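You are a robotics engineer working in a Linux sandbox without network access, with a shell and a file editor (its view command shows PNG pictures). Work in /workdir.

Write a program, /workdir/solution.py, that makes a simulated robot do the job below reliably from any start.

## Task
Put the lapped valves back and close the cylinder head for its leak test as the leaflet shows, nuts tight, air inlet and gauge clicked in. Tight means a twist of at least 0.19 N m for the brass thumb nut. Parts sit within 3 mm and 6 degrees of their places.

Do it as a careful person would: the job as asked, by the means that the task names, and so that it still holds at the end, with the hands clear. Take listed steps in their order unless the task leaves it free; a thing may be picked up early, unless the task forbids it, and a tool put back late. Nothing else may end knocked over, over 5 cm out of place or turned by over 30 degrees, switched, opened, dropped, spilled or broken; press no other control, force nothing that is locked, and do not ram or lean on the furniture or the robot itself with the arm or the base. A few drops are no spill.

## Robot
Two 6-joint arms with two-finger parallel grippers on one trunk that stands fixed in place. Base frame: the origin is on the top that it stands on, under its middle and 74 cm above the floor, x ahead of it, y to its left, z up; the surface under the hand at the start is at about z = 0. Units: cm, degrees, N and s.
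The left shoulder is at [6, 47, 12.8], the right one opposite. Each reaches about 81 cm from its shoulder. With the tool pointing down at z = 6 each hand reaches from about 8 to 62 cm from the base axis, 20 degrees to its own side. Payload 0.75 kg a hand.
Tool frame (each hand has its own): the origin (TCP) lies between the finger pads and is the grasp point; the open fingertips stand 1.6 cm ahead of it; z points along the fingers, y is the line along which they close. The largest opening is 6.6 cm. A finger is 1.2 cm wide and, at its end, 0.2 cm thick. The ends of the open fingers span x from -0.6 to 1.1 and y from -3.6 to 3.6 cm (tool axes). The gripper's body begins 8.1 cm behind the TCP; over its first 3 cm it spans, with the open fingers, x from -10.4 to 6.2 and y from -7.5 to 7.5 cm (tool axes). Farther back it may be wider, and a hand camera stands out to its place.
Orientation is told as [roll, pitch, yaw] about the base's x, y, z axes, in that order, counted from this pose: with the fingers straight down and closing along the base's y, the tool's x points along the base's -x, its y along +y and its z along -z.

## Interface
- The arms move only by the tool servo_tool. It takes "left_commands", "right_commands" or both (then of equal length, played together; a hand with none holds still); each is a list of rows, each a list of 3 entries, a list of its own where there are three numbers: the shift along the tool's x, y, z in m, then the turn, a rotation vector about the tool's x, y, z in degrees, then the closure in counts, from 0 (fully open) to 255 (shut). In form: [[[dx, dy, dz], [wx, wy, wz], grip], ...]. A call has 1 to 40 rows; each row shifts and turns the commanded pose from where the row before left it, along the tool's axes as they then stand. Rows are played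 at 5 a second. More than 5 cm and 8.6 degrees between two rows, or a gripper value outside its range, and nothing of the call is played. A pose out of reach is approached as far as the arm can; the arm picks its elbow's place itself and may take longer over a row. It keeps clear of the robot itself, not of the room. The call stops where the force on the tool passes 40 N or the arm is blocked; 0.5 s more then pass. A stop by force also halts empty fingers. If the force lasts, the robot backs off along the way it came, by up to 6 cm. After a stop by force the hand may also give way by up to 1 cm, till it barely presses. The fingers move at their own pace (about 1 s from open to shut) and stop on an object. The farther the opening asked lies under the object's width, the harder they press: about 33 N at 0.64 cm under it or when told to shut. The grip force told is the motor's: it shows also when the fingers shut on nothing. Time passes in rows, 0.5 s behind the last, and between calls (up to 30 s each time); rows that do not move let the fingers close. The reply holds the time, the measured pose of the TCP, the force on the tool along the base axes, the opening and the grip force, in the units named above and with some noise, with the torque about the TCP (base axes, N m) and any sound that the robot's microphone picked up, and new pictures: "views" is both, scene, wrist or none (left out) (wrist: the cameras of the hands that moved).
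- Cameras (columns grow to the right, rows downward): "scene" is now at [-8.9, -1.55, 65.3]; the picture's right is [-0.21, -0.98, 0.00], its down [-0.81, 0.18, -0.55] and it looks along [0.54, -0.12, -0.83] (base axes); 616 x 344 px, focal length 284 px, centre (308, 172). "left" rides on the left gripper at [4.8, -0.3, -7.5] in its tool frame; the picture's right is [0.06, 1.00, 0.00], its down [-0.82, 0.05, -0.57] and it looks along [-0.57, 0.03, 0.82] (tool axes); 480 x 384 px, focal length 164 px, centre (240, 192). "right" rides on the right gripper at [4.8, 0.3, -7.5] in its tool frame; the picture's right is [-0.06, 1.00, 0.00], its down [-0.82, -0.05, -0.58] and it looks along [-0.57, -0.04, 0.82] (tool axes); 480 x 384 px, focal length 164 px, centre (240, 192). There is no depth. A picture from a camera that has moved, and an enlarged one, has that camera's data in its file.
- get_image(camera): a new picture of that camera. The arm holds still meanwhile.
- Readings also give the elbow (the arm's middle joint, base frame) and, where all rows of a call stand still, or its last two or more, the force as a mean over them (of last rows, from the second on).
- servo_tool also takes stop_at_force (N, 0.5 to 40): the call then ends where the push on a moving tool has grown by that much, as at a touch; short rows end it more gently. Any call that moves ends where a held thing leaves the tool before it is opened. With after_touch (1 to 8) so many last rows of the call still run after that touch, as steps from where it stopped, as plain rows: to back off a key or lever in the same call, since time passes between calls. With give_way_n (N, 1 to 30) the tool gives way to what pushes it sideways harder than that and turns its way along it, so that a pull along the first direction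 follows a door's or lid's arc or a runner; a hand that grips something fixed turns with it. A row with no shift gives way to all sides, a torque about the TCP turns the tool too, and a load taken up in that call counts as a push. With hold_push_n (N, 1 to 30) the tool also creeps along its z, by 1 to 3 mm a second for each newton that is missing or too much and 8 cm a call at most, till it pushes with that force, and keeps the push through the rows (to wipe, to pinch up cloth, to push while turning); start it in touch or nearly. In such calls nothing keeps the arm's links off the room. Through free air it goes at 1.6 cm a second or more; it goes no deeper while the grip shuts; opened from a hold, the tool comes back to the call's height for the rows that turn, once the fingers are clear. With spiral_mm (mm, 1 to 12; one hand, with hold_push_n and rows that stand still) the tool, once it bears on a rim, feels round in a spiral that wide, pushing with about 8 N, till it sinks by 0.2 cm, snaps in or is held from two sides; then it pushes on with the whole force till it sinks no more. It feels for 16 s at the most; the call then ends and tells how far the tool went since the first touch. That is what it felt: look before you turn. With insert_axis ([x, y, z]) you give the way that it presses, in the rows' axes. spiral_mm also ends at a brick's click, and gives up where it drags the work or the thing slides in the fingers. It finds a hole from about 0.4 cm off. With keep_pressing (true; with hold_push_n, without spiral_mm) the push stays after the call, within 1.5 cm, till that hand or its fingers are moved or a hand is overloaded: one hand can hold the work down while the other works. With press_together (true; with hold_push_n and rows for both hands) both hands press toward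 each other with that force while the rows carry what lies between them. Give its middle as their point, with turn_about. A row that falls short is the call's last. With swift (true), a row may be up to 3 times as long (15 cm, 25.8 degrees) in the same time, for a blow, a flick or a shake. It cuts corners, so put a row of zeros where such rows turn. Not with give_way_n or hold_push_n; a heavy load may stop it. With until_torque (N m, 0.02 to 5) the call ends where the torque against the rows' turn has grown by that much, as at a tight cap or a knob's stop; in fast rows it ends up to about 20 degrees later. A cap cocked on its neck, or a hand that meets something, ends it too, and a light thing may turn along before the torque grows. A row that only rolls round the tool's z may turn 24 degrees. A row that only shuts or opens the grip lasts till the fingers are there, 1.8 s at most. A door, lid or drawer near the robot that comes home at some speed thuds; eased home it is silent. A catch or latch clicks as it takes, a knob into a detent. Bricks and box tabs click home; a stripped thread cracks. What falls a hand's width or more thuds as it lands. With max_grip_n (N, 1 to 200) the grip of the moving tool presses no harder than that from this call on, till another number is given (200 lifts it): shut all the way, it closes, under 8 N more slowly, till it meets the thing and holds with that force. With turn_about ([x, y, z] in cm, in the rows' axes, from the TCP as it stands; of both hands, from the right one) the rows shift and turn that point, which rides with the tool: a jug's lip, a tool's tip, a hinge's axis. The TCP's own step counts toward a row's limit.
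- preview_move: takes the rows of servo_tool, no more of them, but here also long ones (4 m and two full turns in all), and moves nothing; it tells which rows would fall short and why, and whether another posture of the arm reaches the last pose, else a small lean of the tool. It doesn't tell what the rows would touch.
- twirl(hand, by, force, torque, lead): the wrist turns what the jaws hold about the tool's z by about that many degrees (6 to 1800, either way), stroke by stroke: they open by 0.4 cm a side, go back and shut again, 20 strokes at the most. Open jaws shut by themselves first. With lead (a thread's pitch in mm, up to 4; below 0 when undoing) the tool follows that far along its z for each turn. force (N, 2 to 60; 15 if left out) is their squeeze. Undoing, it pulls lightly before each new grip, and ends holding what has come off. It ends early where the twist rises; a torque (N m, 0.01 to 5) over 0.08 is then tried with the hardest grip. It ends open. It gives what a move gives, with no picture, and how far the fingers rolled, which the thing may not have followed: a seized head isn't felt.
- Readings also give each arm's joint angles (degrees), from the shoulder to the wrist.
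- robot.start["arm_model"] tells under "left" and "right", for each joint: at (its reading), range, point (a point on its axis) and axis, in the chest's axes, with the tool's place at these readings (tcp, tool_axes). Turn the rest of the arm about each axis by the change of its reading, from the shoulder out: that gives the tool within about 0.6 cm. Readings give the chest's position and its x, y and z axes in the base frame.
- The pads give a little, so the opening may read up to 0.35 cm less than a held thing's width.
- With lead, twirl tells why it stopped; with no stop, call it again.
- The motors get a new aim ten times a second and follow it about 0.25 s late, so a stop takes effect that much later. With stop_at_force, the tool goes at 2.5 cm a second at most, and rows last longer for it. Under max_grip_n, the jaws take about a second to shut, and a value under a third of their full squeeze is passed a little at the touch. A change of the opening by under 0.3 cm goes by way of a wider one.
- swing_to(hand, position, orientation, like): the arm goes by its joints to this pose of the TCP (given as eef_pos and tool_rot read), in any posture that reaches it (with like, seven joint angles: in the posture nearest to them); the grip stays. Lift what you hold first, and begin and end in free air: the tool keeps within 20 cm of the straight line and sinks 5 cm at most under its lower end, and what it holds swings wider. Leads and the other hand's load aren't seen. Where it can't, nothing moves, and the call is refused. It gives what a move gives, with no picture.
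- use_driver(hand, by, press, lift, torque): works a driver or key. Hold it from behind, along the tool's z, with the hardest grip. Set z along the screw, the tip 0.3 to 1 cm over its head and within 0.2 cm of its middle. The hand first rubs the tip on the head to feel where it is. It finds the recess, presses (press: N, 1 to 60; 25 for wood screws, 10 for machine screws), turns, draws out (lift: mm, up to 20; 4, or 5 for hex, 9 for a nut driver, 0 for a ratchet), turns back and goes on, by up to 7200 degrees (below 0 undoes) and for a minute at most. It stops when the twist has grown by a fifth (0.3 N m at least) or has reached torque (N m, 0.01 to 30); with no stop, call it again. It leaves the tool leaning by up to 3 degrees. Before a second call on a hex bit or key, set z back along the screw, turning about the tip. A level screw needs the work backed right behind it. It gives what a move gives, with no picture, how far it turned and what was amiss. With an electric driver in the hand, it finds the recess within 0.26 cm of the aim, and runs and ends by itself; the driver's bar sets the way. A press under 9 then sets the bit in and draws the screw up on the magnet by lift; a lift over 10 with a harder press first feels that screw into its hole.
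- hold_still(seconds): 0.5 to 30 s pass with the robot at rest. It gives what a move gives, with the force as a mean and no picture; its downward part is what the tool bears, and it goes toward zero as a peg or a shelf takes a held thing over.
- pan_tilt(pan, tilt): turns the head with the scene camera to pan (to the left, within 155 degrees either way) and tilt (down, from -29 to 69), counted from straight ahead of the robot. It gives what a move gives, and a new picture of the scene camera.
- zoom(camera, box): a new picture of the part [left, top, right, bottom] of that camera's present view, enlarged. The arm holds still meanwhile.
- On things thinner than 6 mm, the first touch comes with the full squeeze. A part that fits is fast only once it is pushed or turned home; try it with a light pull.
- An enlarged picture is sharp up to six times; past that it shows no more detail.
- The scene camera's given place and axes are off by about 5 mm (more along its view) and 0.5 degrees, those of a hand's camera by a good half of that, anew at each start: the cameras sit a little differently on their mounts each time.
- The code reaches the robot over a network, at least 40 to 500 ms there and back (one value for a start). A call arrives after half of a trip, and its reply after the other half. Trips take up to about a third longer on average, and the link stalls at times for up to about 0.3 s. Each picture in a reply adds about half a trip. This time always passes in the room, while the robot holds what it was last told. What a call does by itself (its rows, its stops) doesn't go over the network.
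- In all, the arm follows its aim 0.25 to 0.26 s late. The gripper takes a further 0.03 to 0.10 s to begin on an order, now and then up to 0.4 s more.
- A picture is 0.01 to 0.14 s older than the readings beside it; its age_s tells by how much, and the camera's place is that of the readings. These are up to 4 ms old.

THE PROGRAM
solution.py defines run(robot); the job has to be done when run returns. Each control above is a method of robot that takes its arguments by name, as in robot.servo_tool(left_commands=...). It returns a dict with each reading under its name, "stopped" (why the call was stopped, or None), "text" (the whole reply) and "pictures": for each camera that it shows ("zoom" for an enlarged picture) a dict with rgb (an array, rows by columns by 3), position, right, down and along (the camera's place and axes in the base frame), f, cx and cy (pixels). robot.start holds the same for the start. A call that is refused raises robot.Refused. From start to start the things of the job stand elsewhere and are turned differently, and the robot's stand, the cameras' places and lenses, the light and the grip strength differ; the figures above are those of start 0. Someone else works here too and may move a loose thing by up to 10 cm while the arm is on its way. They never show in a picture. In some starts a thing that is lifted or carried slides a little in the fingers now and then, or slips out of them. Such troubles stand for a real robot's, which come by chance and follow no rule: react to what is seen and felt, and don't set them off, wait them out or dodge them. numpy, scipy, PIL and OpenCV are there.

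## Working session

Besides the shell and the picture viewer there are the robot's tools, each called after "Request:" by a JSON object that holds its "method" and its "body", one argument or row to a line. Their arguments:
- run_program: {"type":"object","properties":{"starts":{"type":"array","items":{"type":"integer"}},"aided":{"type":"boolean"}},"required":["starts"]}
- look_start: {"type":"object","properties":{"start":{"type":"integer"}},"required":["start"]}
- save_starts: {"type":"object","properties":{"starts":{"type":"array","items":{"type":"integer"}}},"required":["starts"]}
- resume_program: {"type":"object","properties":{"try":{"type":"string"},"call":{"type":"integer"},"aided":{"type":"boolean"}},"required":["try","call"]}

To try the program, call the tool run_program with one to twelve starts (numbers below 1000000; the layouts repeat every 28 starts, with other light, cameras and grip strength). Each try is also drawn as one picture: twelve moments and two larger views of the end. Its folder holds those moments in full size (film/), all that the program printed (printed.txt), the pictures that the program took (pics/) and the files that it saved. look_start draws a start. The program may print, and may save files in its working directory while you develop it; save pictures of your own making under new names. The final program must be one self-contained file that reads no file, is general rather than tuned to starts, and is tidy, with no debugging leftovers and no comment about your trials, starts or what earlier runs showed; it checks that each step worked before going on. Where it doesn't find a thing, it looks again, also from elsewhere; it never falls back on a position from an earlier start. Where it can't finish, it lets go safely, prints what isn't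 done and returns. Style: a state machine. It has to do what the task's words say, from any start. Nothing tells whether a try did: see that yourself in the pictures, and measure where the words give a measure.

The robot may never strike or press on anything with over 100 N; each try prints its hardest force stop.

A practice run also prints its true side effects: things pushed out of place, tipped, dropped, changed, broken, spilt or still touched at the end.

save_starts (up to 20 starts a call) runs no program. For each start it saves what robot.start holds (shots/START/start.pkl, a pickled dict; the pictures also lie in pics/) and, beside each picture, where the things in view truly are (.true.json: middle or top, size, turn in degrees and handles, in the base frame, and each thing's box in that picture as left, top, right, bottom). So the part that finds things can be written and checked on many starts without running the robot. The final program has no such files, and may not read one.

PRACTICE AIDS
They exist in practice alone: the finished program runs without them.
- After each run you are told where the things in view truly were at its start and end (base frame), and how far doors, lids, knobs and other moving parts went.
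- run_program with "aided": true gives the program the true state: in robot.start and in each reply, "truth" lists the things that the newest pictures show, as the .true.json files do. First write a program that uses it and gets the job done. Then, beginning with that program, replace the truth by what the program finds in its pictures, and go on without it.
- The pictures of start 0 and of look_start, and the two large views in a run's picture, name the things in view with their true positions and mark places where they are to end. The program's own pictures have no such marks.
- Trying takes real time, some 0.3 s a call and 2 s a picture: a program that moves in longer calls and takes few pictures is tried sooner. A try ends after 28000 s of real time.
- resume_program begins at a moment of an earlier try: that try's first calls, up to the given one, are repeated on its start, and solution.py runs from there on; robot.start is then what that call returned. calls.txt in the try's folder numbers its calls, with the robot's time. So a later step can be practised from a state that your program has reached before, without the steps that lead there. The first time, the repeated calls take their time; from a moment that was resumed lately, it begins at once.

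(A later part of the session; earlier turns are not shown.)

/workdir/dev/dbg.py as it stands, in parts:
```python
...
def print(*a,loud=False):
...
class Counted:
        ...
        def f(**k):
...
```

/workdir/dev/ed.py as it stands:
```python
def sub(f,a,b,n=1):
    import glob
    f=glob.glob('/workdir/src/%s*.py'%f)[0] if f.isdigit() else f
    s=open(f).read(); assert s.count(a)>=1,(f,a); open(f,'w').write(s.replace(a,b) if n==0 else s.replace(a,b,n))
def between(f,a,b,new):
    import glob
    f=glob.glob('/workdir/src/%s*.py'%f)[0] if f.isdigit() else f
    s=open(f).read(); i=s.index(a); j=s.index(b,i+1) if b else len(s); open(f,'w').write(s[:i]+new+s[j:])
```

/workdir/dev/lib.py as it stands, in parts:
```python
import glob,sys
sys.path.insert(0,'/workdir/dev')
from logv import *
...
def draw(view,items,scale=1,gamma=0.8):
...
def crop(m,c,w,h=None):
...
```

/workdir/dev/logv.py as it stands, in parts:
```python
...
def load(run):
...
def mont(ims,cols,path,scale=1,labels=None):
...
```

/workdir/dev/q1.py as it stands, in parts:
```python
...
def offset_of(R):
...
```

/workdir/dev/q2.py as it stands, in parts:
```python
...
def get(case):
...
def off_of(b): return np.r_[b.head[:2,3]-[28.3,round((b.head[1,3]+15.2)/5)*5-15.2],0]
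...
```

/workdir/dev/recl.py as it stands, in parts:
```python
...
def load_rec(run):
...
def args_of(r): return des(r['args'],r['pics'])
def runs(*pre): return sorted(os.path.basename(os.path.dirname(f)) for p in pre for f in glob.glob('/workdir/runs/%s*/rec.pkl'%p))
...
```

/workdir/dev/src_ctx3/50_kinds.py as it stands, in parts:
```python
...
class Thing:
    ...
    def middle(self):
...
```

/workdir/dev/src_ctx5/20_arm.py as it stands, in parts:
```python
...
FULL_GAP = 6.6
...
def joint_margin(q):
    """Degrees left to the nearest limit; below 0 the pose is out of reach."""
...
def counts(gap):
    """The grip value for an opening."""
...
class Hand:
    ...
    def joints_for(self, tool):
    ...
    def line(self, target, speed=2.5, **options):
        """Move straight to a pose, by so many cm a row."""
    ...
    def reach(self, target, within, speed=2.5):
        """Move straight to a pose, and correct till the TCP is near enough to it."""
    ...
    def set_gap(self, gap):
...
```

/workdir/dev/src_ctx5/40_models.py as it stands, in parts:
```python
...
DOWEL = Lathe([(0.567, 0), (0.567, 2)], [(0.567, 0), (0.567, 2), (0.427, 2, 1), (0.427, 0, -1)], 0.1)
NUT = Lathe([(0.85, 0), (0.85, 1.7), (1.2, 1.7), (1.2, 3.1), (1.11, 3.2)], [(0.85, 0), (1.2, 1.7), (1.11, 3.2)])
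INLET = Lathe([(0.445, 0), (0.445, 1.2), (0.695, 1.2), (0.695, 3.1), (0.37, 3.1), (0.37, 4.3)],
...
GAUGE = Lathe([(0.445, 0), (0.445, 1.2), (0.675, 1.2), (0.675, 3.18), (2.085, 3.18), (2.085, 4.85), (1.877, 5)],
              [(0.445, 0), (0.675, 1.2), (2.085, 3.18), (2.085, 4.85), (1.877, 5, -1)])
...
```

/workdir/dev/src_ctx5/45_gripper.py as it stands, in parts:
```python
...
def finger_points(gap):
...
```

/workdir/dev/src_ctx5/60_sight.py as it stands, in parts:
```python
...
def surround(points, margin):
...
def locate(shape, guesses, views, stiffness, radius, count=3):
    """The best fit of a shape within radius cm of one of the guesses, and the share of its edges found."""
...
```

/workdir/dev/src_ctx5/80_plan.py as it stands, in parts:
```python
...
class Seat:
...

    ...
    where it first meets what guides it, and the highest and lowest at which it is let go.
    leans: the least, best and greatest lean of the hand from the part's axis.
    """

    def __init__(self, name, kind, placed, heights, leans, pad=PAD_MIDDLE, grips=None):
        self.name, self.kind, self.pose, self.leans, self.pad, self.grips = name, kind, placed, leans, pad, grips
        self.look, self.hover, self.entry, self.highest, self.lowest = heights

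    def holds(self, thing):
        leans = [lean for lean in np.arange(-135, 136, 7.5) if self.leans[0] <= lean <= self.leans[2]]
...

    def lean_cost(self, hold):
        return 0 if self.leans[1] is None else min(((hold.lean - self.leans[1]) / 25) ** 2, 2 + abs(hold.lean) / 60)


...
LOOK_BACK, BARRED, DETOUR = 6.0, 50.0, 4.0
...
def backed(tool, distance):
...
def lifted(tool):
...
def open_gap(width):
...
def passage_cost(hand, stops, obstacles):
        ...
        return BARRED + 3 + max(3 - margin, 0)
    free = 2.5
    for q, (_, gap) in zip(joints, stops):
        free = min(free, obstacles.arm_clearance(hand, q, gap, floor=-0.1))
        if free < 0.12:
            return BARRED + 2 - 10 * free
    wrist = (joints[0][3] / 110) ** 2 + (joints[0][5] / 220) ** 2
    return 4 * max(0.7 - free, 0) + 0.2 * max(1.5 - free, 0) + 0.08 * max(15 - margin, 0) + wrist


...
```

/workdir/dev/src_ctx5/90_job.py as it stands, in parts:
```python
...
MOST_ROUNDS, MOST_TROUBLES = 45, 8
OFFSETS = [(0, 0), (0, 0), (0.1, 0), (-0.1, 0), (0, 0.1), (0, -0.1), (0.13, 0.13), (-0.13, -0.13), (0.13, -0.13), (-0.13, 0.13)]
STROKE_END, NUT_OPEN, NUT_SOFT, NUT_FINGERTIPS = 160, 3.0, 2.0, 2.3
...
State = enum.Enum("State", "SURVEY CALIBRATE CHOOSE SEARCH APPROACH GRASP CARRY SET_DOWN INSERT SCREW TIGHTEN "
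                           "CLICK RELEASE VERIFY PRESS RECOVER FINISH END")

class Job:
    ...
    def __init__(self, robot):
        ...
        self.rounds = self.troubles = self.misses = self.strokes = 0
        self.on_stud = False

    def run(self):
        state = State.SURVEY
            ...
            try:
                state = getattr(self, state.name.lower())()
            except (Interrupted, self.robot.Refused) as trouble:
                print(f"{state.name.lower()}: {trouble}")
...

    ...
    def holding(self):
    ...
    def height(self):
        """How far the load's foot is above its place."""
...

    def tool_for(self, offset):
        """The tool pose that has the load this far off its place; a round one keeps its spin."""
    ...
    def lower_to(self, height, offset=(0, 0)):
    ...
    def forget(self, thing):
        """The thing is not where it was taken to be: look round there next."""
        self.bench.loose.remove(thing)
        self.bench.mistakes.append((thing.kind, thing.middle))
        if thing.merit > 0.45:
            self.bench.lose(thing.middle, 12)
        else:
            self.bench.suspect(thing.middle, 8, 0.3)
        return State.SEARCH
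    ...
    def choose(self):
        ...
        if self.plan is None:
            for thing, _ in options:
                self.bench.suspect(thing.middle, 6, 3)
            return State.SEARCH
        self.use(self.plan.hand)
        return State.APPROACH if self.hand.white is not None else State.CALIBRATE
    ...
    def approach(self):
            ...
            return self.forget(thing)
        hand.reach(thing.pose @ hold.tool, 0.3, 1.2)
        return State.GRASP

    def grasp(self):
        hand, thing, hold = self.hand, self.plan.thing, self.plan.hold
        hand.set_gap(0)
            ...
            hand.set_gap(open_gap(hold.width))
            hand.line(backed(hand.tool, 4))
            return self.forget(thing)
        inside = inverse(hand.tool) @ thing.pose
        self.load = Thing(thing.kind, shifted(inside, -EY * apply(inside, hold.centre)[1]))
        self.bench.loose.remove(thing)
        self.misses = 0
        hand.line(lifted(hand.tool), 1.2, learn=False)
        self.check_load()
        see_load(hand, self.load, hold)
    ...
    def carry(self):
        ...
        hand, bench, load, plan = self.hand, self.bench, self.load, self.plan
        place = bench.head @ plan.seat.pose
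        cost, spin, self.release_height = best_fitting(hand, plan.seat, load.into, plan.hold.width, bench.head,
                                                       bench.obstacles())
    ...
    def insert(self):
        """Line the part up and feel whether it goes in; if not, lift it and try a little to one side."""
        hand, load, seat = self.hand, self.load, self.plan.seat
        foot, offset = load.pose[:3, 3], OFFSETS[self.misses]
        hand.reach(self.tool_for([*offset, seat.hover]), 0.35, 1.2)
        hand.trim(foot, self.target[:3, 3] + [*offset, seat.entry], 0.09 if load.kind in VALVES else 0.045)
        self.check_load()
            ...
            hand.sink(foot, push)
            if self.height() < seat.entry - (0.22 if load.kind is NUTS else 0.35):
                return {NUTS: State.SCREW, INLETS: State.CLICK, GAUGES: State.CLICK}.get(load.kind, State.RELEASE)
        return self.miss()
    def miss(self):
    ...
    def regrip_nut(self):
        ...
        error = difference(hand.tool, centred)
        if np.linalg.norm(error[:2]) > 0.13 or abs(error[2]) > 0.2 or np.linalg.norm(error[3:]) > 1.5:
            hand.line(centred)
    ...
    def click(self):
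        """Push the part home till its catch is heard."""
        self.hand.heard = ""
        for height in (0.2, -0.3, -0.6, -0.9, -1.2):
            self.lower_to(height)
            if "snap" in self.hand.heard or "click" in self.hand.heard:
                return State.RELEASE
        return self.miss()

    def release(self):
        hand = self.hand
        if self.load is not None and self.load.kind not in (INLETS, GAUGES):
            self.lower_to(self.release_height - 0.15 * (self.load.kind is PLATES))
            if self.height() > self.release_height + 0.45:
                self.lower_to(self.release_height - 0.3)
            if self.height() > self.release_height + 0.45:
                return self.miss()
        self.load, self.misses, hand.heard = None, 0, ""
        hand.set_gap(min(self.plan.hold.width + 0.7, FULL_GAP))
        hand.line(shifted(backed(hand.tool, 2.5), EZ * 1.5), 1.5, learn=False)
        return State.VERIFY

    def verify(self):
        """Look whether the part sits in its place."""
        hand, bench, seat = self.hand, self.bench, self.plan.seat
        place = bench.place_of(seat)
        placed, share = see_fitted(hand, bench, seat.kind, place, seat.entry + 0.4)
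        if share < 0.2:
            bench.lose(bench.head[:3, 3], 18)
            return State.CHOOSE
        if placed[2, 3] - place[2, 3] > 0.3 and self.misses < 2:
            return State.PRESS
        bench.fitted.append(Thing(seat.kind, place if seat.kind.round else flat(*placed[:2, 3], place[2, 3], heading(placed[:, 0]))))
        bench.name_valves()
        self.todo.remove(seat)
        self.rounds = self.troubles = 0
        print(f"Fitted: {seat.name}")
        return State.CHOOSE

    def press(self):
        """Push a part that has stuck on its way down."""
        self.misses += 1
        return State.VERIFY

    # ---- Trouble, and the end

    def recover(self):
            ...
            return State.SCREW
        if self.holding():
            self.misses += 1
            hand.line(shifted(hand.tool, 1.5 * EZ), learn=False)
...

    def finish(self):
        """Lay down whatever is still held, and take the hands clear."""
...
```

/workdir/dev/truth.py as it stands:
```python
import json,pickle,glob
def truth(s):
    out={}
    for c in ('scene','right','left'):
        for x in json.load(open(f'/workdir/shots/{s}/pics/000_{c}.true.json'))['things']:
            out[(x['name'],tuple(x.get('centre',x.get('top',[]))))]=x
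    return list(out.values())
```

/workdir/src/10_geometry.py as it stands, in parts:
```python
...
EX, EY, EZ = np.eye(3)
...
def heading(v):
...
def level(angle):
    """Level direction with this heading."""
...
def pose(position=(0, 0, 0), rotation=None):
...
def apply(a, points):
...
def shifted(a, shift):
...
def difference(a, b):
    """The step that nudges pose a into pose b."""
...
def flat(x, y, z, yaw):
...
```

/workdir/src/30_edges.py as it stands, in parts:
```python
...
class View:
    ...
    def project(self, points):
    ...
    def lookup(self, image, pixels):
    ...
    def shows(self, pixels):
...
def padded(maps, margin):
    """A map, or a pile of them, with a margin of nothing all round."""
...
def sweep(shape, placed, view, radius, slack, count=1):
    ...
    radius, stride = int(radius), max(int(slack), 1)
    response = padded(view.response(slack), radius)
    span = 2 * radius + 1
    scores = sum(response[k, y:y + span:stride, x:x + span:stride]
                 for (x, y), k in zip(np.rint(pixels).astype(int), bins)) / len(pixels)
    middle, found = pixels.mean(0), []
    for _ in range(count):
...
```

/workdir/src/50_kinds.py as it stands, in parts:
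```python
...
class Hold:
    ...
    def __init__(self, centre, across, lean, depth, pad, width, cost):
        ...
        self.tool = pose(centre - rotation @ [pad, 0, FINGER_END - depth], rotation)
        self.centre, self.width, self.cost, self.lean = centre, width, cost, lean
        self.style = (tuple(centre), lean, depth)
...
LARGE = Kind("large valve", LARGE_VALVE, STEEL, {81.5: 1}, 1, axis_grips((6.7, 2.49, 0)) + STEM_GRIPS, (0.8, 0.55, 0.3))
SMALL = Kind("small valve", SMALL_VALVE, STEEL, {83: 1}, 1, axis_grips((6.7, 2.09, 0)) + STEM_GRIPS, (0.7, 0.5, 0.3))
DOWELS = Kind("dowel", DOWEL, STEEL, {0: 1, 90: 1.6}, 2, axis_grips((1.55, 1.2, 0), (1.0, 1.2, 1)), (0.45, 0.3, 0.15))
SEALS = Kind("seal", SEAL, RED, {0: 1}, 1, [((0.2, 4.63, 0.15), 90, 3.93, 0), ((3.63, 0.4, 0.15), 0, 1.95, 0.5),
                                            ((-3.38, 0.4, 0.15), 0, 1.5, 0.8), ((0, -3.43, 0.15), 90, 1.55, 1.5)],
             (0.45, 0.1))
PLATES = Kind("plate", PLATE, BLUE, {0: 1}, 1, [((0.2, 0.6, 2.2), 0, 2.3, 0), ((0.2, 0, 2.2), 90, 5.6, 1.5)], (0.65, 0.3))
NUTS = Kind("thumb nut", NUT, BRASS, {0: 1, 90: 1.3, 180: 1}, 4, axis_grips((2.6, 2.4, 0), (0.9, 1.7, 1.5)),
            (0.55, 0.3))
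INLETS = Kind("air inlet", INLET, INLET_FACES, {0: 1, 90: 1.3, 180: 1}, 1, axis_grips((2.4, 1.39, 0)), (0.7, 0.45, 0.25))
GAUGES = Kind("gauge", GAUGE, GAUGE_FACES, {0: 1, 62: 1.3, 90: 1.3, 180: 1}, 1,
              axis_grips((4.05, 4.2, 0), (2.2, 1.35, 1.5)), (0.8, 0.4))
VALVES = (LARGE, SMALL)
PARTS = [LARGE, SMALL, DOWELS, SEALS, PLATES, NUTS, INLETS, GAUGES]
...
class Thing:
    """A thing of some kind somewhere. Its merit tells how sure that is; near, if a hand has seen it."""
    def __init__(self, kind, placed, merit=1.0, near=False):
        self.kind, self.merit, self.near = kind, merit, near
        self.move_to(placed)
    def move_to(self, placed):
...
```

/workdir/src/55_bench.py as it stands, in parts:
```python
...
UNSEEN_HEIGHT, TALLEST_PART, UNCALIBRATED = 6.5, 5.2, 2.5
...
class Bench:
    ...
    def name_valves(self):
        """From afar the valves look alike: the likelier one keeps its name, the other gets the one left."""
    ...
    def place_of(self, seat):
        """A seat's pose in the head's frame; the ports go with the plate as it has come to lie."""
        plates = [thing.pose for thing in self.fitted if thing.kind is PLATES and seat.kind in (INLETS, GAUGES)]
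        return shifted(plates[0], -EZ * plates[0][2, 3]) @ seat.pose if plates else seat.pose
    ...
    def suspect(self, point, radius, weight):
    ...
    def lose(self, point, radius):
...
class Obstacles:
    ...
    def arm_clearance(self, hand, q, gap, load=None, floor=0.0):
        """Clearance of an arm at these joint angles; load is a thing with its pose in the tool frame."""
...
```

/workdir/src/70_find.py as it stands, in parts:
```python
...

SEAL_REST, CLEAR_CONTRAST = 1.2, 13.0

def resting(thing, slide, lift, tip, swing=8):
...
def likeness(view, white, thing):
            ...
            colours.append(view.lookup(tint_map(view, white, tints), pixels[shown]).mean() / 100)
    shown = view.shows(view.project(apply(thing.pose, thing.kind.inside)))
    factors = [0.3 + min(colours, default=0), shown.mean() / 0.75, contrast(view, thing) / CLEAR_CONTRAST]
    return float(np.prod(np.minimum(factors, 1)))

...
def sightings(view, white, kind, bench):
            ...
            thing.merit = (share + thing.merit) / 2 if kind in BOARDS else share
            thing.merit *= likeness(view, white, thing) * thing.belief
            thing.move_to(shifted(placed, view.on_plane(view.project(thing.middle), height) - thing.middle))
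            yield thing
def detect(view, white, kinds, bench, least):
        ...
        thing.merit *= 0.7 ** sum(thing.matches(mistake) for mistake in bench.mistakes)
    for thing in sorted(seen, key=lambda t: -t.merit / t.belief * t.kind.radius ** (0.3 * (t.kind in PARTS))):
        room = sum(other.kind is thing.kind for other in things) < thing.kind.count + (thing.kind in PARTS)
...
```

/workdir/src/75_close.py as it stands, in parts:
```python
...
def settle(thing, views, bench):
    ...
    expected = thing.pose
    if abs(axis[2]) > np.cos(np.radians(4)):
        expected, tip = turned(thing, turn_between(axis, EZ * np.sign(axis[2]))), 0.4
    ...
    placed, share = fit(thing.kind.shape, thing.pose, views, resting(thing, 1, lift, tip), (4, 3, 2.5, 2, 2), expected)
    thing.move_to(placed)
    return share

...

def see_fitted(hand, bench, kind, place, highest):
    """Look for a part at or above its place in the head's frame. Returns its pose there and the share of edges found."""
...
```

```bash
cd /workdir; cat > /tmp/e.py <<'E'
import sys; sys.path.insert(0,'/workdir/dev')
from ed import *
sub('75','np.cos(np.radians(4))','np.cos(np.radians(12))')
sub('50','self.kind, self.merit, self.near = kind, merit, near','self.kind, self.merit, self.near, self.fumbles = kind, merit, near, 0')
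# planner
sub('80','''    free = 2.5
    for q, (_, gap) in zip(joints, stops):
        free = min(free, obstacles.arm_clearance(hand, q, gap, floor=-0.1))
        if free < 0.12:
            return BARRED + 2 - 10 * free
    wrist = (joints[0][3] / 110) ** 2 + (joints[0][5] / 220) ** 2
    return 4 * max(0.7 - free, 0) + 0.2 * max(1.5 - free, 0) + 0.08 * max(15 - margin, 0) + wrist
''','''    free = 2.5
    for q, (tool, gap) in zip(joints, stops):
        free = min(free, obstacles.arm_clearance(hand, q, gap, floor=-0.35))
        if free < 0.12 or apply(tool, finger_points(gap))[:, 2].min() < 0.05:
            return BARRED + 2 + 10 * max(0.12 - free, 0)
    posture = (joints[0][3] / 110) ** 2 + (joints[0][5] / 220) ** 2 + 0.05 * max(45 - joints[0][2], 0)
    return 4 * max(0.7 - free, 0) + 0.2 * max(1.5 - free, 0) + 0.08 * max(15 - margin, 0) + posture
''')
sub('80','''        return 0 if self.leans[1] is None else min(((hold.lean - self.leans[1]) / 25) ** 2, 2 + abs(hold.lean) / 60)
''','''        if self.leans[1] is None:
            return 0
        foot_hidden = self.kind is GAUGES and 15 <= hold.lean <= 45
        return min(((hold.lean - self.leans[1]) / 25) ** 2, 2 + abs(hold.lean) / 60) + foot_hidden
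''')
sub('50','self.centre, self.width, self.cost, self.lean = centre, width, cost, lean','self.centre, self.width, self.cost, self.lean, self.depth = centre, width, cost, lean, depth')
# job
sub('90','OFFSETS = [(0, 0), (0, 0), (0.1, 0), (-0.1, 0), (0, 0.1), (0, -0.1), (0.13, 0.13), (-0.13, -0.13), (0.13, -0.13), (-0.13, 0.13)]',
 'OFFSETS = [(0, 0), (0, 0), (0.11, 0), (-0.11, 0), (0, 0.11), (0, -0.11)]')
sub('90','VERIFY PRESS RECOVER','VERIFY RECOVER')
sub('90','        self.on_stud = False\n\n    def run','        self.on_stud = self.at_seat = False\n\n    def run')
sub('90','except (Interrupted, self.robot.Refused) as trouble:','except Exception as trouble:')
sub('90','''        self.bench.mistakes.append((thing.kind, thing.middle))
        if thing.merit > 0.45:
            self.bench.lose(thing.middle, 12)
        else:
''','''        if thing.merit > 0.45:
            self.bench.lose(thing.middle, 12)
        else:
''')
sub('90','''        self.bench.loose.remove(thing)
        if thing.merit''','''        self.bench.loose.remove(thing)
        self.bench.mistakes.append(thing)
        if thing.merit''')
sub('90','''            for thing, _ in options:
                self.bench.suspect(thing.middle, 6, 3)
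''','''            for thing, _ in options:
                thing.merit *= 0.8
                self.bench.suspect(thing.middle, 6, 3)
''')
sub('90','''        hand.reach(thing.pose @ hold.tool, 0.3, 1.2)
        return State.GRASP
''','''        hand.reach(thing.pose @ hold.tool, 0.3, 1.2)
        if difference(hand.tool, thing.pose @ hold.tool)[2] > 0.4 * hold.depth:
            hand.line(thing.pose @ hold.tool)
        return State.GRASP
''')
sub('90','''            hand.line(backed(hand.tool, 4))
            return self.forget(thing)
''','''            hand.line(backed(hand.tool, 4))
            thing.fumbles += 1
            return State.CHOOSE if thing.fumbles < 3 else self.forget(thing)
''')
sub('90','''        hand.line(lifted(hand.tool), 1.2, learn=False)
''','''        on_head = thing.middle[2] > TALLEST_PART
        hand.line(shifted(hand.tool, 4.5 * EZ) if on_head else lifted(hand.tool), 1.2, learn=False)
''')
sub('90','''        place = bench.head @ plan.seat.pose
''','''        place, self.at_seat = bench.head @ plan.seat.pose, False
''')
sub('90','''        foot, offset = load.pose[:3, 3], OFFSETS[self.misses]
''','''        foot, offset = load.pose[:3, 3], OFFSETS[self.misses]
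        self.at_seat, hand.heard = True, ""
''')
sub('90','''            if self.height() < seat.entry - (0.22 if load.kind is NUTS else 0.35):
''','''            if self.off_centre() > 0.45:
                break
            if self.height() < seat.entry - (0.22 if load.kind is NUTS else 0.35):
''')
sub('90','''    def tool_for(self, offset):''','''    def off_centre(self):
        """How far the load's foot is to one side of its place."""
        return np.linalg.norm((apply(self.hand.tool, self.load.pose[:3, 3]) - self.target[:3, 3])[:2])

    def clicked(self):
        return self.at_seat and self.load.kind in PLUGS and any(sound in self.hand.heard for sound in ("snap", "click"))

    def tool_for(self, offset):''')
sub('90','''{NUTS: State.SCREW, INLETS: State.CLICK, GAUGES: State.CLICK}.get(load.kind, State.RELEASE)''','''State.SCREW if load.kind is NUTS else State.CLICK if load.kind in PLUGS else State.RELEASE''')
sub('50','VALVES = (LARGE, SMALL)','VALVES, PLUGS = (LARGE, SMALL), (INLETS, GAUGES)')
sub('55','seat.kind in (INLETS, GAUGES)','seat.kind in PLUGS')
sub('90','''        if np.linalg.norm(error[:2]) > 0.13 or''','''        if np.linalg.norm(error[:2]) > 0.6:
            hand.reach(shifted(centred, 2.5 * EZ), 0.2)
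        if np.linalg.norm(error[:2]) > 0.13 or''')
between('90','        self.hand.heard = ""\n        for height in (0.2','    # ---- Trouble','''        for height in (0.2, -0.3, -0.6, -0.9, -1.2):
            self.lower_to(height)
            if self.clicked():
                return State.RELEASE
        return self.miss()

    def release(self):
        hand = self.hand
        if self.load is not None and self.load.kind not in PLUGS:
            self.lower_to(self.release_height - 0.15 * (self.load.kind is PLATES))
            if self.height() > self.release_height + 0.45:
                self.lower_to(self.release_height - 0.3)
            if self.height() > self.release_height + 0.45 or self.off_centre() > 0.45:
                return self.miss()
        self.load, self.misses = None, 0
        hand.set_gap(min(self.plan.hold.width + 0.7, FULL_GAP))
        hand.line(shifted(backed(hand.tool, 2.5), EZ * 1.5), 1.5, learn=False)
        return State.VERIFY

    def verify(self):
        """Look whether the part sits in its place; before giving it up, look from other sides."""
        hand, bench, seat = self.hand, self.bench, self.plan.seat
        place, kind = bench.place_of(seat), seat.kind
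        if self.misses or kind is DOWELS:
            step_aside(hand, bench, 70 * (0, 1, -1)[self.misses % 3])
        placed, share = see_fitted(hand, bench, kind, place, seat.entry + 0.4)
        seen, seated = share > seat.evidence, placed[2, 3] - place[2, 3] < (1.4 if kind is SEALS else 0.3)
        if not (seen and seated) and self.misses < 2:
            self.misses += 1
            return State.VERIFY
        self.misses = 0
        if seen and not seated and kind is NUTS:
            self.on_stud, self.strokes = True, 0
            return State.SCREW
        self.at_seat = False
        if not seen:
            bench.lose(bench.head[:3, 3], 18)
        elif not seated:
            bench.loose.append(Thing(kind, bench.head @ placed, 1.5, True))
        else:
            bench.fitted.append(Thing(kind, place if kind.round else flat(*placed[:2, 3], place[2, 3], heading(placed[:, 0]))))
            bench.name_valves()
            self.todo.remove(seat)
            self.rounds = self.troubles = 0
            print(f"Fitted: {seat.name}")
        return State.CHOOSE

''')
between('90','        if self.holding():\n            self.misses += 1','    def finish','''        if self.holding() and self.clicked():
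            return State.RELEASE
        if self.holding():
            self.misses += 1
            hand.line(shifted(hand.tool, 1.5 * EZ), learn=False)
            return State.CARRY
        if self.load is not None and not self.at_seat:
            self.bench.lose(hand.tool[:3, 3], 11)
        self.load, self.misses = None, 0
        hand.set_gap(open_gap(max(hand.gap, 0)))
        hand.line(lifted(hand.tool), learn=False)
        return State.VERIFY if self.at_seat else State.CHOOSE

''')
sub('75','def see_fitted(','''def step_aside(hand, bench, angle):
    """Open the fingers and take the camera outward, at this angle to its own side, to see the head aslant."""
    obstacles, outward = bench.obstacles(), heading(hand.tool[:3, 0])
    tools = [shifted(hand.tool, 1.2 * EZ + 4.5 * level(outward + angle + more)) for more in (0, 45, -45, 180)]
    for tool in tools:
        q = hand.joints_for(tool)
        if joint_margin(q) > 4 and all(obstacles.arm_clearance(hand, p, hand.gap + 1.5) > 0.3 for p in between(hand.q, q, 1.5)[1:]):
            hand.grip = counts(hand.gap + 1.5)
            hand.line(tool)
            return


def see_fitted(''')
sub('80','''    leans: the least, best and greatest lean of the hand from the part's axis.
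''','''    leans: the least, best and greatest lean of the hand from the part's axis.
    evidence: the share of the part's edges that must show when it is there.
''')
sub('80','''        self.look, self.hover, self.entry, self.highest, self.lowest = heights
''','''        self.look, self.hover, self.entry, self.highest, self.lowest = heights
        self.evidence = 0.3 if kind in (DOWELS, NUTS, *PLUGS) else 0.5
''')
E
python3 /tmp/e.py; cat /tmp/q6.log
```

```text
(no output)
```

```bash
cd /workdir/dev; while pgrep -f q6.py >/dev/null; do sleep 5; done; cat /tmp/q6.log; cat > q7.py <<'E'
from lib import *
import collections
rows,miss=pickle.load(open('/tmp/det.pkl','rb'))
grp=lambda r:(r['kind'].split()[-1],'up' if r['tilt']<20 else 'flip' if r['tilt']>160 else 'lie',r['near'])
P=[r for r in rows if r['label']==1]; N=[r for r in rows if r['label']!=1]
q=lambda a,ps:' '.join('%.2f'%x for x in np.nanpercentile(a,ps)) if len(a) else '-'
for g in sorted(set(map(grp,rows))):
    p=[r for r in P if grp(r)==g and r['vis']>0.8]; n=[r for r in N if grp(r)==g and r['merit']>0.3]
    print('%-26s n=%3d merit %s | false %3d %s'%(g,len(p),q([r['merit'] for r in p],[0,10,50]),len(n),q([r['merit'] for r in n],[50,90,100])))
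print(collections.Counter((x['name'],x['tilt']>20,near) for c,near,x,_ in miss))
N.sort(key=lambda r:-r['merit']); P=[r for r in P if r['vis']>0.8]; P.sort(key=lambda r:r['merit'])
seen=set(); top=[]
for r in N:
    k=(r['case'][1],r['kind'].split()[-1],tuple(np.round(r['pose'][:2,3]/4)))
    if k not in seen: seen.add(k); top.append(r)
L=top[:30]+P[:20]
mont([cv2.resize(r['crop'],None,fx=1.3,fy=1.3) for r in L]+[cv2.resize(m[3],None,fx=1.3,fy=1.3) for m in miss[:20]],10,'/workdir/v/a.png',1,['%s%s %.2f c%.0f %s'%(r['kind'].split()[-1][:3],'n' if r['near'] else 's',r['merit'],r['con'],str(r['case'][1])[-2:]) for r in L]+['M %s %s'%(str(m[0][1])[-3:],m[2]['name'].split()[-1]) for m in miss[:20]])
E
python3 q7.py
```

```text
True [4.01 3.73]
False [12.98  3.83]
('dowel', 'lie', False)    n=  0 merit - | false  10 0.50 0.56 0.58
('dowel', 'lie', True)     n= 11 merit 0.32 0.39 0.48 | false  26 0.41 0.69 0.92
('dowel', 'up', False)     n= 76 merit 0.27 0.44 0.59 | false   1 0.31 0.31 0.31
('dowel', 'up', True)      n=  7 merit 0.54 0.56 0.64 | false   3 0.33 0.38 0.40
('gauge', 'lie', False)    n=  5 merit 0.49 0.50 0.50 | false   2 0.50 0.51 0.51
('gauge', 'lie', True)     n= 10 merit 0.46 0.48 0.69 | false   0 -
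('gauge', 'up', False)     n= 26 merit 0.62 0.65 0.72 | false   0 -
('gauge', 'up', True)      n=  8 merit 0.34 0.35 0.76 | false   0 -
('inlet', 'flip', True)    n=  1 merit 0.53 0.53 0.53 | false   6 0.62 0.68 0.68
('inlet', 'lie', False)    n=  1 merit 0.52 0.52 0.52 | false   0 -
('inlet', 'lie', True)     n= 11 merit 0.42 0.43 0.51 | false   4 0.35 0.37 0.38
('inlet', 'up', False)     n= 27 merit 0.59 0.62 0.66 | false   0 -
('inlet', 'up', True)      n=  9 merit 0.50 0.51 0.59 | false   1 0.47 0.47 0.47
('nut', 'flip', False)     n=  2 merit 0.65 0.65 0.66 | false   1 0.41 0.41 0.41
('nut', 'flip', True)      n=  5 merit 0.42 0.43 0.50 | false   9 0.60 0.62 0.62
('nut', 'lie', False)      n=  2 merit 0.72 0.72 0.72 | false   9 0.35 0.49 0.64
('nut', 'lie', True)       n= 15 merit 0.42 0.47 0.55 | false  14 0.44 0.50 0.59
('nut', 'up', False)       n=139 merit 0.29 0.54 0.59 | false   0 -
('nut', 'up', True)        n= 34 merit 0.47 0.52 0.56 | false   2 0.37 0.37 0.37
('plate', 'up', False)     n= 39 merit 0.53 0.60 0.74 | false   0 -
('plate', 'up', True)      n= 15 merit 0.58 0.62 0.72 | false   1 0.44 0.44 0.44
('seal', 'up', False)      n= 41 merit 0.77 0.80 0.84 | false   0 -
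('seal', 'up', True)       n=  2 merit 0.89 0.90 0.93 | false   0 -
('valve', 'lie', False)    n= 72 merit 0.34 0.43 0.50 | false   7 0.31 0.31 0.31
('valve', 'lie', True)     n= 18 merit 0.37 0.40 0.45 | false  36 0.33 0.41 0.53
Counter({('brass thumb nut', False, True): 6, ('yellow air inlet', False, True): 4, ('brass thumb nut', True, True): 3, ('hollow dowel', True, True): 2, ('brass thumb nut', False, False): 1, ('pressure gauge', False, False): 1, ('pressure gauge', True, True): 1, ('yellow air inlet', True, True): 1})
```

View /workdir/v/a.png

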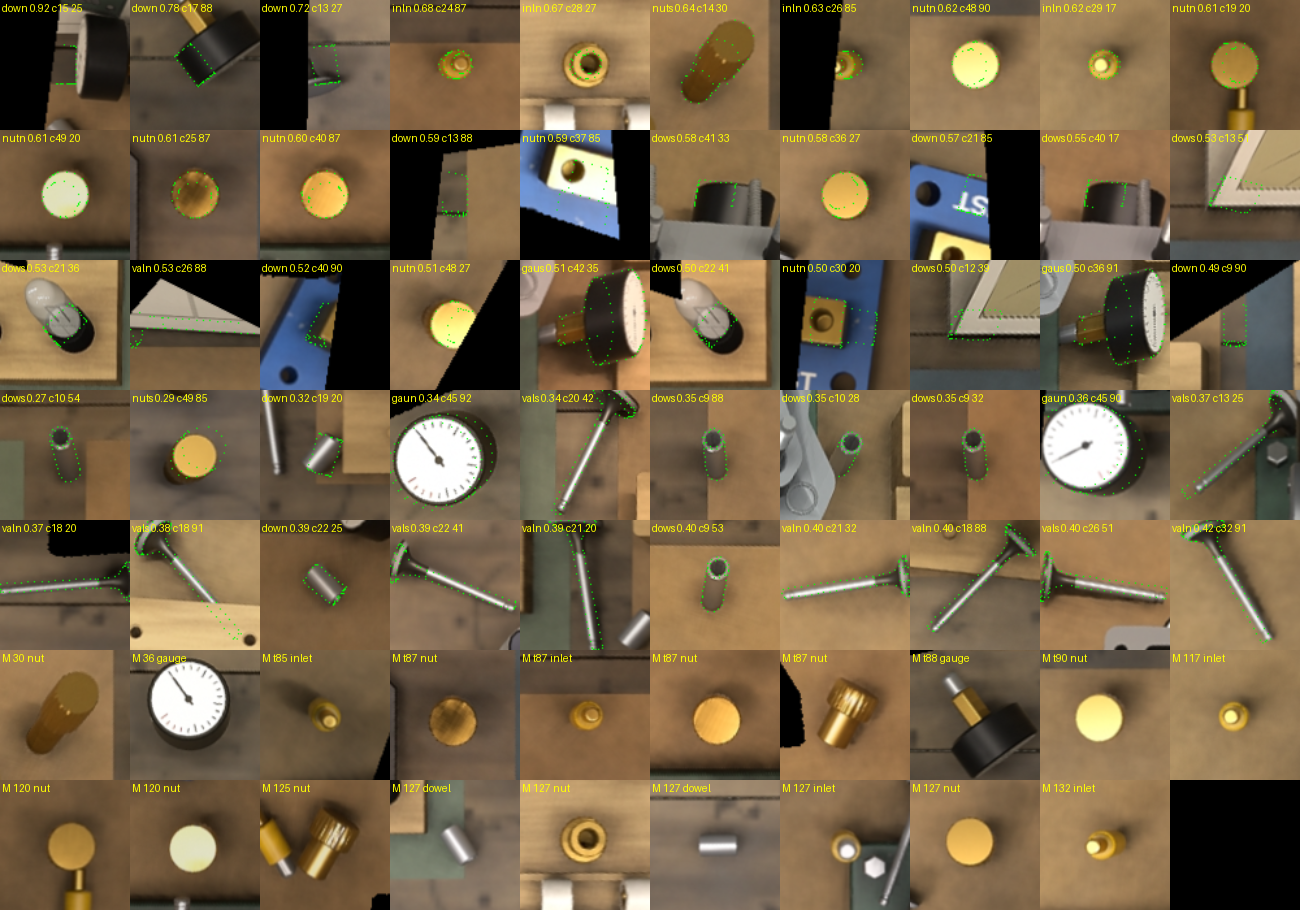

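```bash
cd /workdir; cat > /tmp/e.py <<'E'
import sys; sys.path.insert(0,'/workdir/dev')
from ed import *
sub('40','[(0.85, 0), (1.2, 1.7), (1.11, 3.2)])','[(0.5, 0, -1), (0.85, 0), (1.2, 1.7), (1.11, 3.2)])')
E
python3 /tmp/e.py; cd dev; cat > /tmp/a.py <<'E'
import sys; sys.path.insert(0,'/workdir/dev')
from q2 import *
rows,miss=pickle.load(open('/tmp/det.pkl','rb'))
import itertools
out={1:[],0:[]}
for case,g in itertools.groupby([r for r in rows if r['kind'].split()[-1] in('dowel','valve') and r['tilt']>30 and r['merit']>0.3],key=lambda r:r['case']):
    g=list(g)
    if case[0]=='S' and not any(r['kind']=='dowel' for r in g) and case[1]%3: continue
    b,view,white,tr,near=get(case); v=balanced(view,white)[2]
    for r in g:
        t=Thing(KN[r['kind']],r['pose']); px=view.project(apply(t.pose,t.kind.inside)); px=px[view.shows(px)]
        x=view.lookup(v,px); out[r['label']==1].append((r['kind'][-5:],near,np.percentile(x,90),np.percentile(x,50),np.ptp(np.percentile(x,[10,90])),r['merit']))
for l in (1,0):
  for k in ('dowel','valve'):
    for near in (True,False):
      a=np.array([o[2:] for o in out[l] if o[0]==k and o[1]==near])
      if len(a): print(l,k,near,len(a),'p90',np.percentile(a[:,0],[0,10,50,90]),'ptp',np.percentile(a[:,2],[0,10,50,90]))
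b,view,white,tr,near=get(('S',36,0)); x=[x for x in tr if 'gauge' in x['name']][0]; print(x['centre'],off_of(b),b.leaflets[1].min(),np.interp(x['centre'][1],*b.leaflets))
for t in sightings(view,white,GAUGES,b): print(t.middle,round(t.tilt),round(t.merit,2),round(likeness(view,white,t),2))
E
python3 /tmp/a.py
```

```text
1 dowel True 12 p90 [0.65 1.13 1.26 1.45] ptp [0.32 0.51 0.74 0.76]
1 valve True 23 p90 [0.46 0.77 1.08 1.24] ptp [0.12 0.41 0.75 0.93]
1 valve False 48 p90 [0.8  0.94 1.09 1.38] ptp [0.45 0.49 0.81 1.06]
0 dowel True 26 p90 [0.21 0.4  0.59 0.85] ptp [0.01 0.03 0.12 0.4 ]
0 dowel False 10 p90 [0.46 0.52 0.93 1.3 ] ptp [0.2  0.23 0.38 0.79]
0 valve True 36 p90 [0.48 0.55 1.05 1.26] ptp [0.1  0.22 0.49 0.76]
0 valve False 5 p90 [0.69 0.7  0.71 1.37] ptp [0.25 0.25 0.61 0.78]
[11.4, 1.6, 2.5] [-0.66 -0.26  0.  ] 53.392857142857146 54.178571428571416
[11.44  1.79  2.5 ] 0 0.12 0.46
[45.56 -3.42  2.5 ] 0 0.05 0.38
[52.31 -5.35  2.5 ] 0 0.01 0.05
[43.92 -3.21  2.5 ] 0 0.03 0.3
[25.06  6.73  4.6 ] 0 0.02 0.1
[  6.83 -23.93   2.5 ] 0 0.03 0.3
[11.94  0.59  1.57] 65 0.2 0.51
[13.12  2.12  1.57] 66 0.12 0.3
[27.89 21.54  1.57] 65 0.04 0.13
[23.31 21.76  1.57] 62 0.05 0.2
[30.45 21.29  1.57] 69 0.04 0.08
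[26.33 25.83  1.57] 63 0.1 0.3
[25.    7.23  5.28] 91 0.05 0.17
[13.44  2.08  2.09] 88 0.07 0.3
[10.5   1.39  2.09] 92 0.09 0.32
[  8.36 -39.2    2.08] 96 0.02 0.12
[11.45  1.02  2.09] 92 0.1 0.41
[46.99 -4.21  2.09] 91 0.18 0.64
[11.89  1.63  2.5 ] 180 0.25 0.61
[48.34 -3.39  2.5 ] 180 0.04 0.3
[12.39  2.33  2.5 ] 180 0.04 0.34
[26.12  6.97  5.7 ] 180 0.01 0.05
[31.9  26.56  2.5 ] 180 0.07 0.4
```

```bash
cd /workdir/dev; cat > /tmp/a.py <<'E'
import sys; sys.path.insert(0,'/workdir/dev')
from q2 import *
rows,miss=pickle.load(open('/tmp/det.pkl','rb'))
ims=[];tags=[]
C=[(('S',36,0),np.array([11.4,1.6,2.5]))]+[(r['case'],apply(r['pose'],GAUGES.middle)) for r in rows if r['kind']=='gauge' and r['label']==1 and r['merit']<0.4]
for case,c in C:
    b,view,white,tr,near=get(case)
    t=min((t for t in sightings(view,white,GAUGES,b) if t.tilt<5),key=lambda t:np.linalg.norm(t.middle-c))
    p,s=locate(GAUGE,[t.pose],[view],resting(t,1,0.03,0.3),1.2,4); p2,s2=locate(GAUGE,[t.pose],[view],resting(t,1,3,0.3),1.2,4)
    for q,m in ((t.pose,t.merit),(p,s),(p2,s2)):
        ims.append(crop(draw(view,[(GAUGE,q)],3),view.project(apply(q,[0,0,4]))*3,300)); tags.append('%.2f l%.2f z%.2f'%(m,likeness(view,white,Thing(GAUGES,q)),q[2,3]))
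mont(ims,3,'/workdir/v/a.png',1,tags)
E
python3 /tmp/a.py
```

```text
Traceback (most recent call last):
  File "/tmp/a.py", line 8, in <module>
    t=min((t for t in sightings(view,white,GAUGES,b) if t.tilt<5),key=lambda t:np.linalg.norm(t.middle-c))
ValueError: min() iterable argument is empty
```

View /workdir/v/a.png

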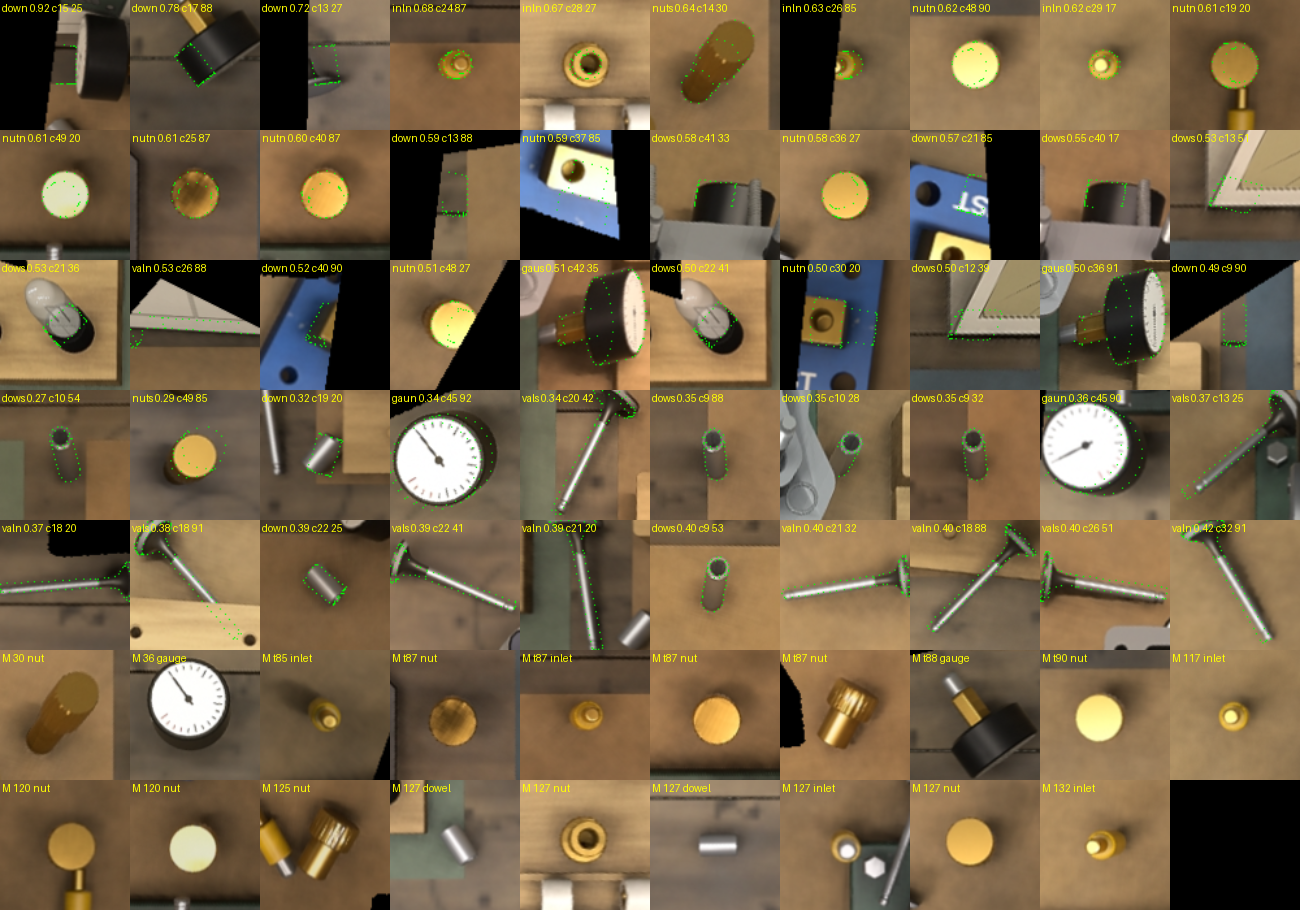

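```bash
cd /workdir/dev; sed -i "s/and r\['merit'\]<0.4\]/and r['merit']<0.4 and r['tilt']<20 and r['vis']>0.8]/" /tmp/a.py; python3 /tmp/a.py
```

```text
(no output)
```

View /workdir/v/a.png

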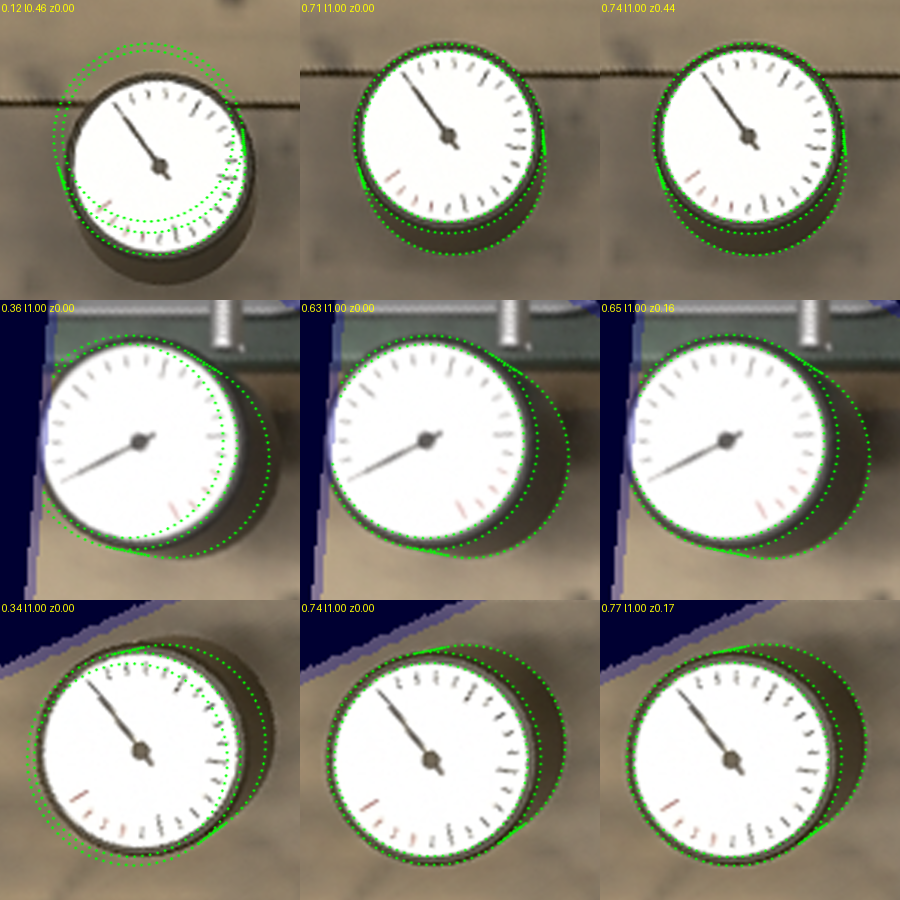

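```bash
cd /workdir; cat > /tmp/e.py <<'E'
import sys; sys.path.insert(0,'/workdir/dev')
from ed import *
sub('30','''    response = padded(view.response(slack), radius)
    span = 2 * radius + 1
    scores = sum(response[k, y:y + span:stride, x:x + span:stride]
                 for (x, y), k in zip(np.rint(pixels).astype(int), bins)) / len(pixels)
''','''    left, top = np.maximum(pixels.min(0).astype(int) - radius, 0)
    right, bottom = pixels.max(0).astype(int) + radius + 2
    response, span = padded(view.response(slack)[:, top:bottom, left:right], radius), 2 * radius + 1
    scores = sum(response[k, y:y + span:stride, x:x + span:stride]
                 for (x, y), k in zip(np.rint(pixels - [left, top]).astype(int), bins)) / len(pixels)
''')
sub('70','''            thing.move_to(placed)
            thing.merit = (share''','''            if not big and 0.2 < share < 0.6:
                placed, share = max((placed, share), locate(kind.shape, [placed], [view], stiffness, 1.0, 2), key=lambda f: f[1])
            thing.move_to(placed)
            thing.merit = (share''')
sub('70','''            thing.merit *= likeness(view, white, thing) * thing.belief
''','''            in_view = view.shows(view.project(surround(thing.corners, 0.3))).mean() if kind in PARTS else 1
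            thing.merit *= likeness(view, white, thing) * thing.belief * min(in_view + 0.15, 1)
''')
sub('70','''    shown = view.shows(view.project(apply(thing.pose, thing.kind.inside)))
    factors = [0.3 + min(colours, default=0), shown.mean() / 0.75, contrast(view, thing) / CLEAR_CONTRAST]
    return''','''    pixels = view.project(apply(thing.pose, thing.kind.inside))
    factors = [0.3 + min(colours, default=0), view.shows(pixels).mean() / 0.75, contrast(view, thing) / CLEAR_CONTRAST]
    if thing.kind is DOWELS and 45 < thing.tilt < 135:
        glint = np.ptp(np.percentile(view.lookup(balanced(view, white)[2], pixels), [10, 90]))
        factors.append(0.25 + glint / 0.6)
    return''')
sub('70','-t.merit / t.belief *','-t.merit / max(t.belief, 1) *')
sub('50','{0: 1, 90: 1.3, 180: 1}, 4','{0: 1, 90: 1.2, 180: 0.85}, 4')
sub('50','{0: 1, 90: 1.3, 180: 1}, 1','{0: 1, 90: 1.2, 180: 0.8}, 1')
sub('50','{0: 1, 62: 1.3, 90: 1.3, 180: 1}','{0: 1, 62: 1.2, 90: 1.2, 180: 0.85}')
sub('50','{0: 1, 90: 1.6}','{0: 1, 90: 1.5}')
sub('70','CLEAR_CONTRAST = 1.2, 13.0','CLEAR_CONTRAST = 1.2, 11.0')
E
python3 /tmp/e.py; cd dev; time python3 q6.py; python3 q7.py
```

```text
Still running in the background as job /tmp/bash_jobs.1000/0a6d562f000b (pid 24946).
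```

```bash
cd /workdir/dev; cat > r3.py <<'E'
# replay see_part; merit against truth
from q1 import *
import lib,collections
lib.PRESENT=0; lib.SEEN_CLOSE=0
cv2.setNumThreads(1); out=[]
for run in runs(*sys.argv[1:]):
    R=load_rec(run)
    if not R: continue
    off=offset_of(R)
    for r in R:
        if r['fn']=='see_part':
            hand,b,thing=args_of(r); b.mistakes=[]
            v,s=see_part(hand,b,thing)
            if s is None: continue
            c=[x for x in r['truth'] if x['name'].split()[-1]==thing.kind.name.split()[-1]]
            x=min(c,key=lambda x:np.linalg.norm(x['centre']-s.middle+off),default=None)
            d=x['centre']-s.middle+off if x else np.ones(3)*9
            ok=np.linalg.norm(d[:2])<1.3 and abs(x['tilt']-s.tilt)<15
            out.append((run[-3:],r['n'],s.kind.name.split()[-1],s.tilt,s.merit,likeness(v,hand.white,s),ok,d[2],x['tilt'] if x else -1))
for k in sorted(set(o[2] for o in out)): print(k,np.percentile([o[4] for o in out if o[2]==k and o[6]],[0,10,50]),np.percentile([o[7] for o in out if o[2]==k and o[6]],[0,10,50,90,100]))
for o in out:
    if not o[6] or o[4]<0.4 or abs(o[3]-o[8])>4: print('%s %d %s tilt %.0f merit %.2f like %.2f %s dz %.2f true tilt %.0f'%o)
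E
echo ok
```

```text
ok
```

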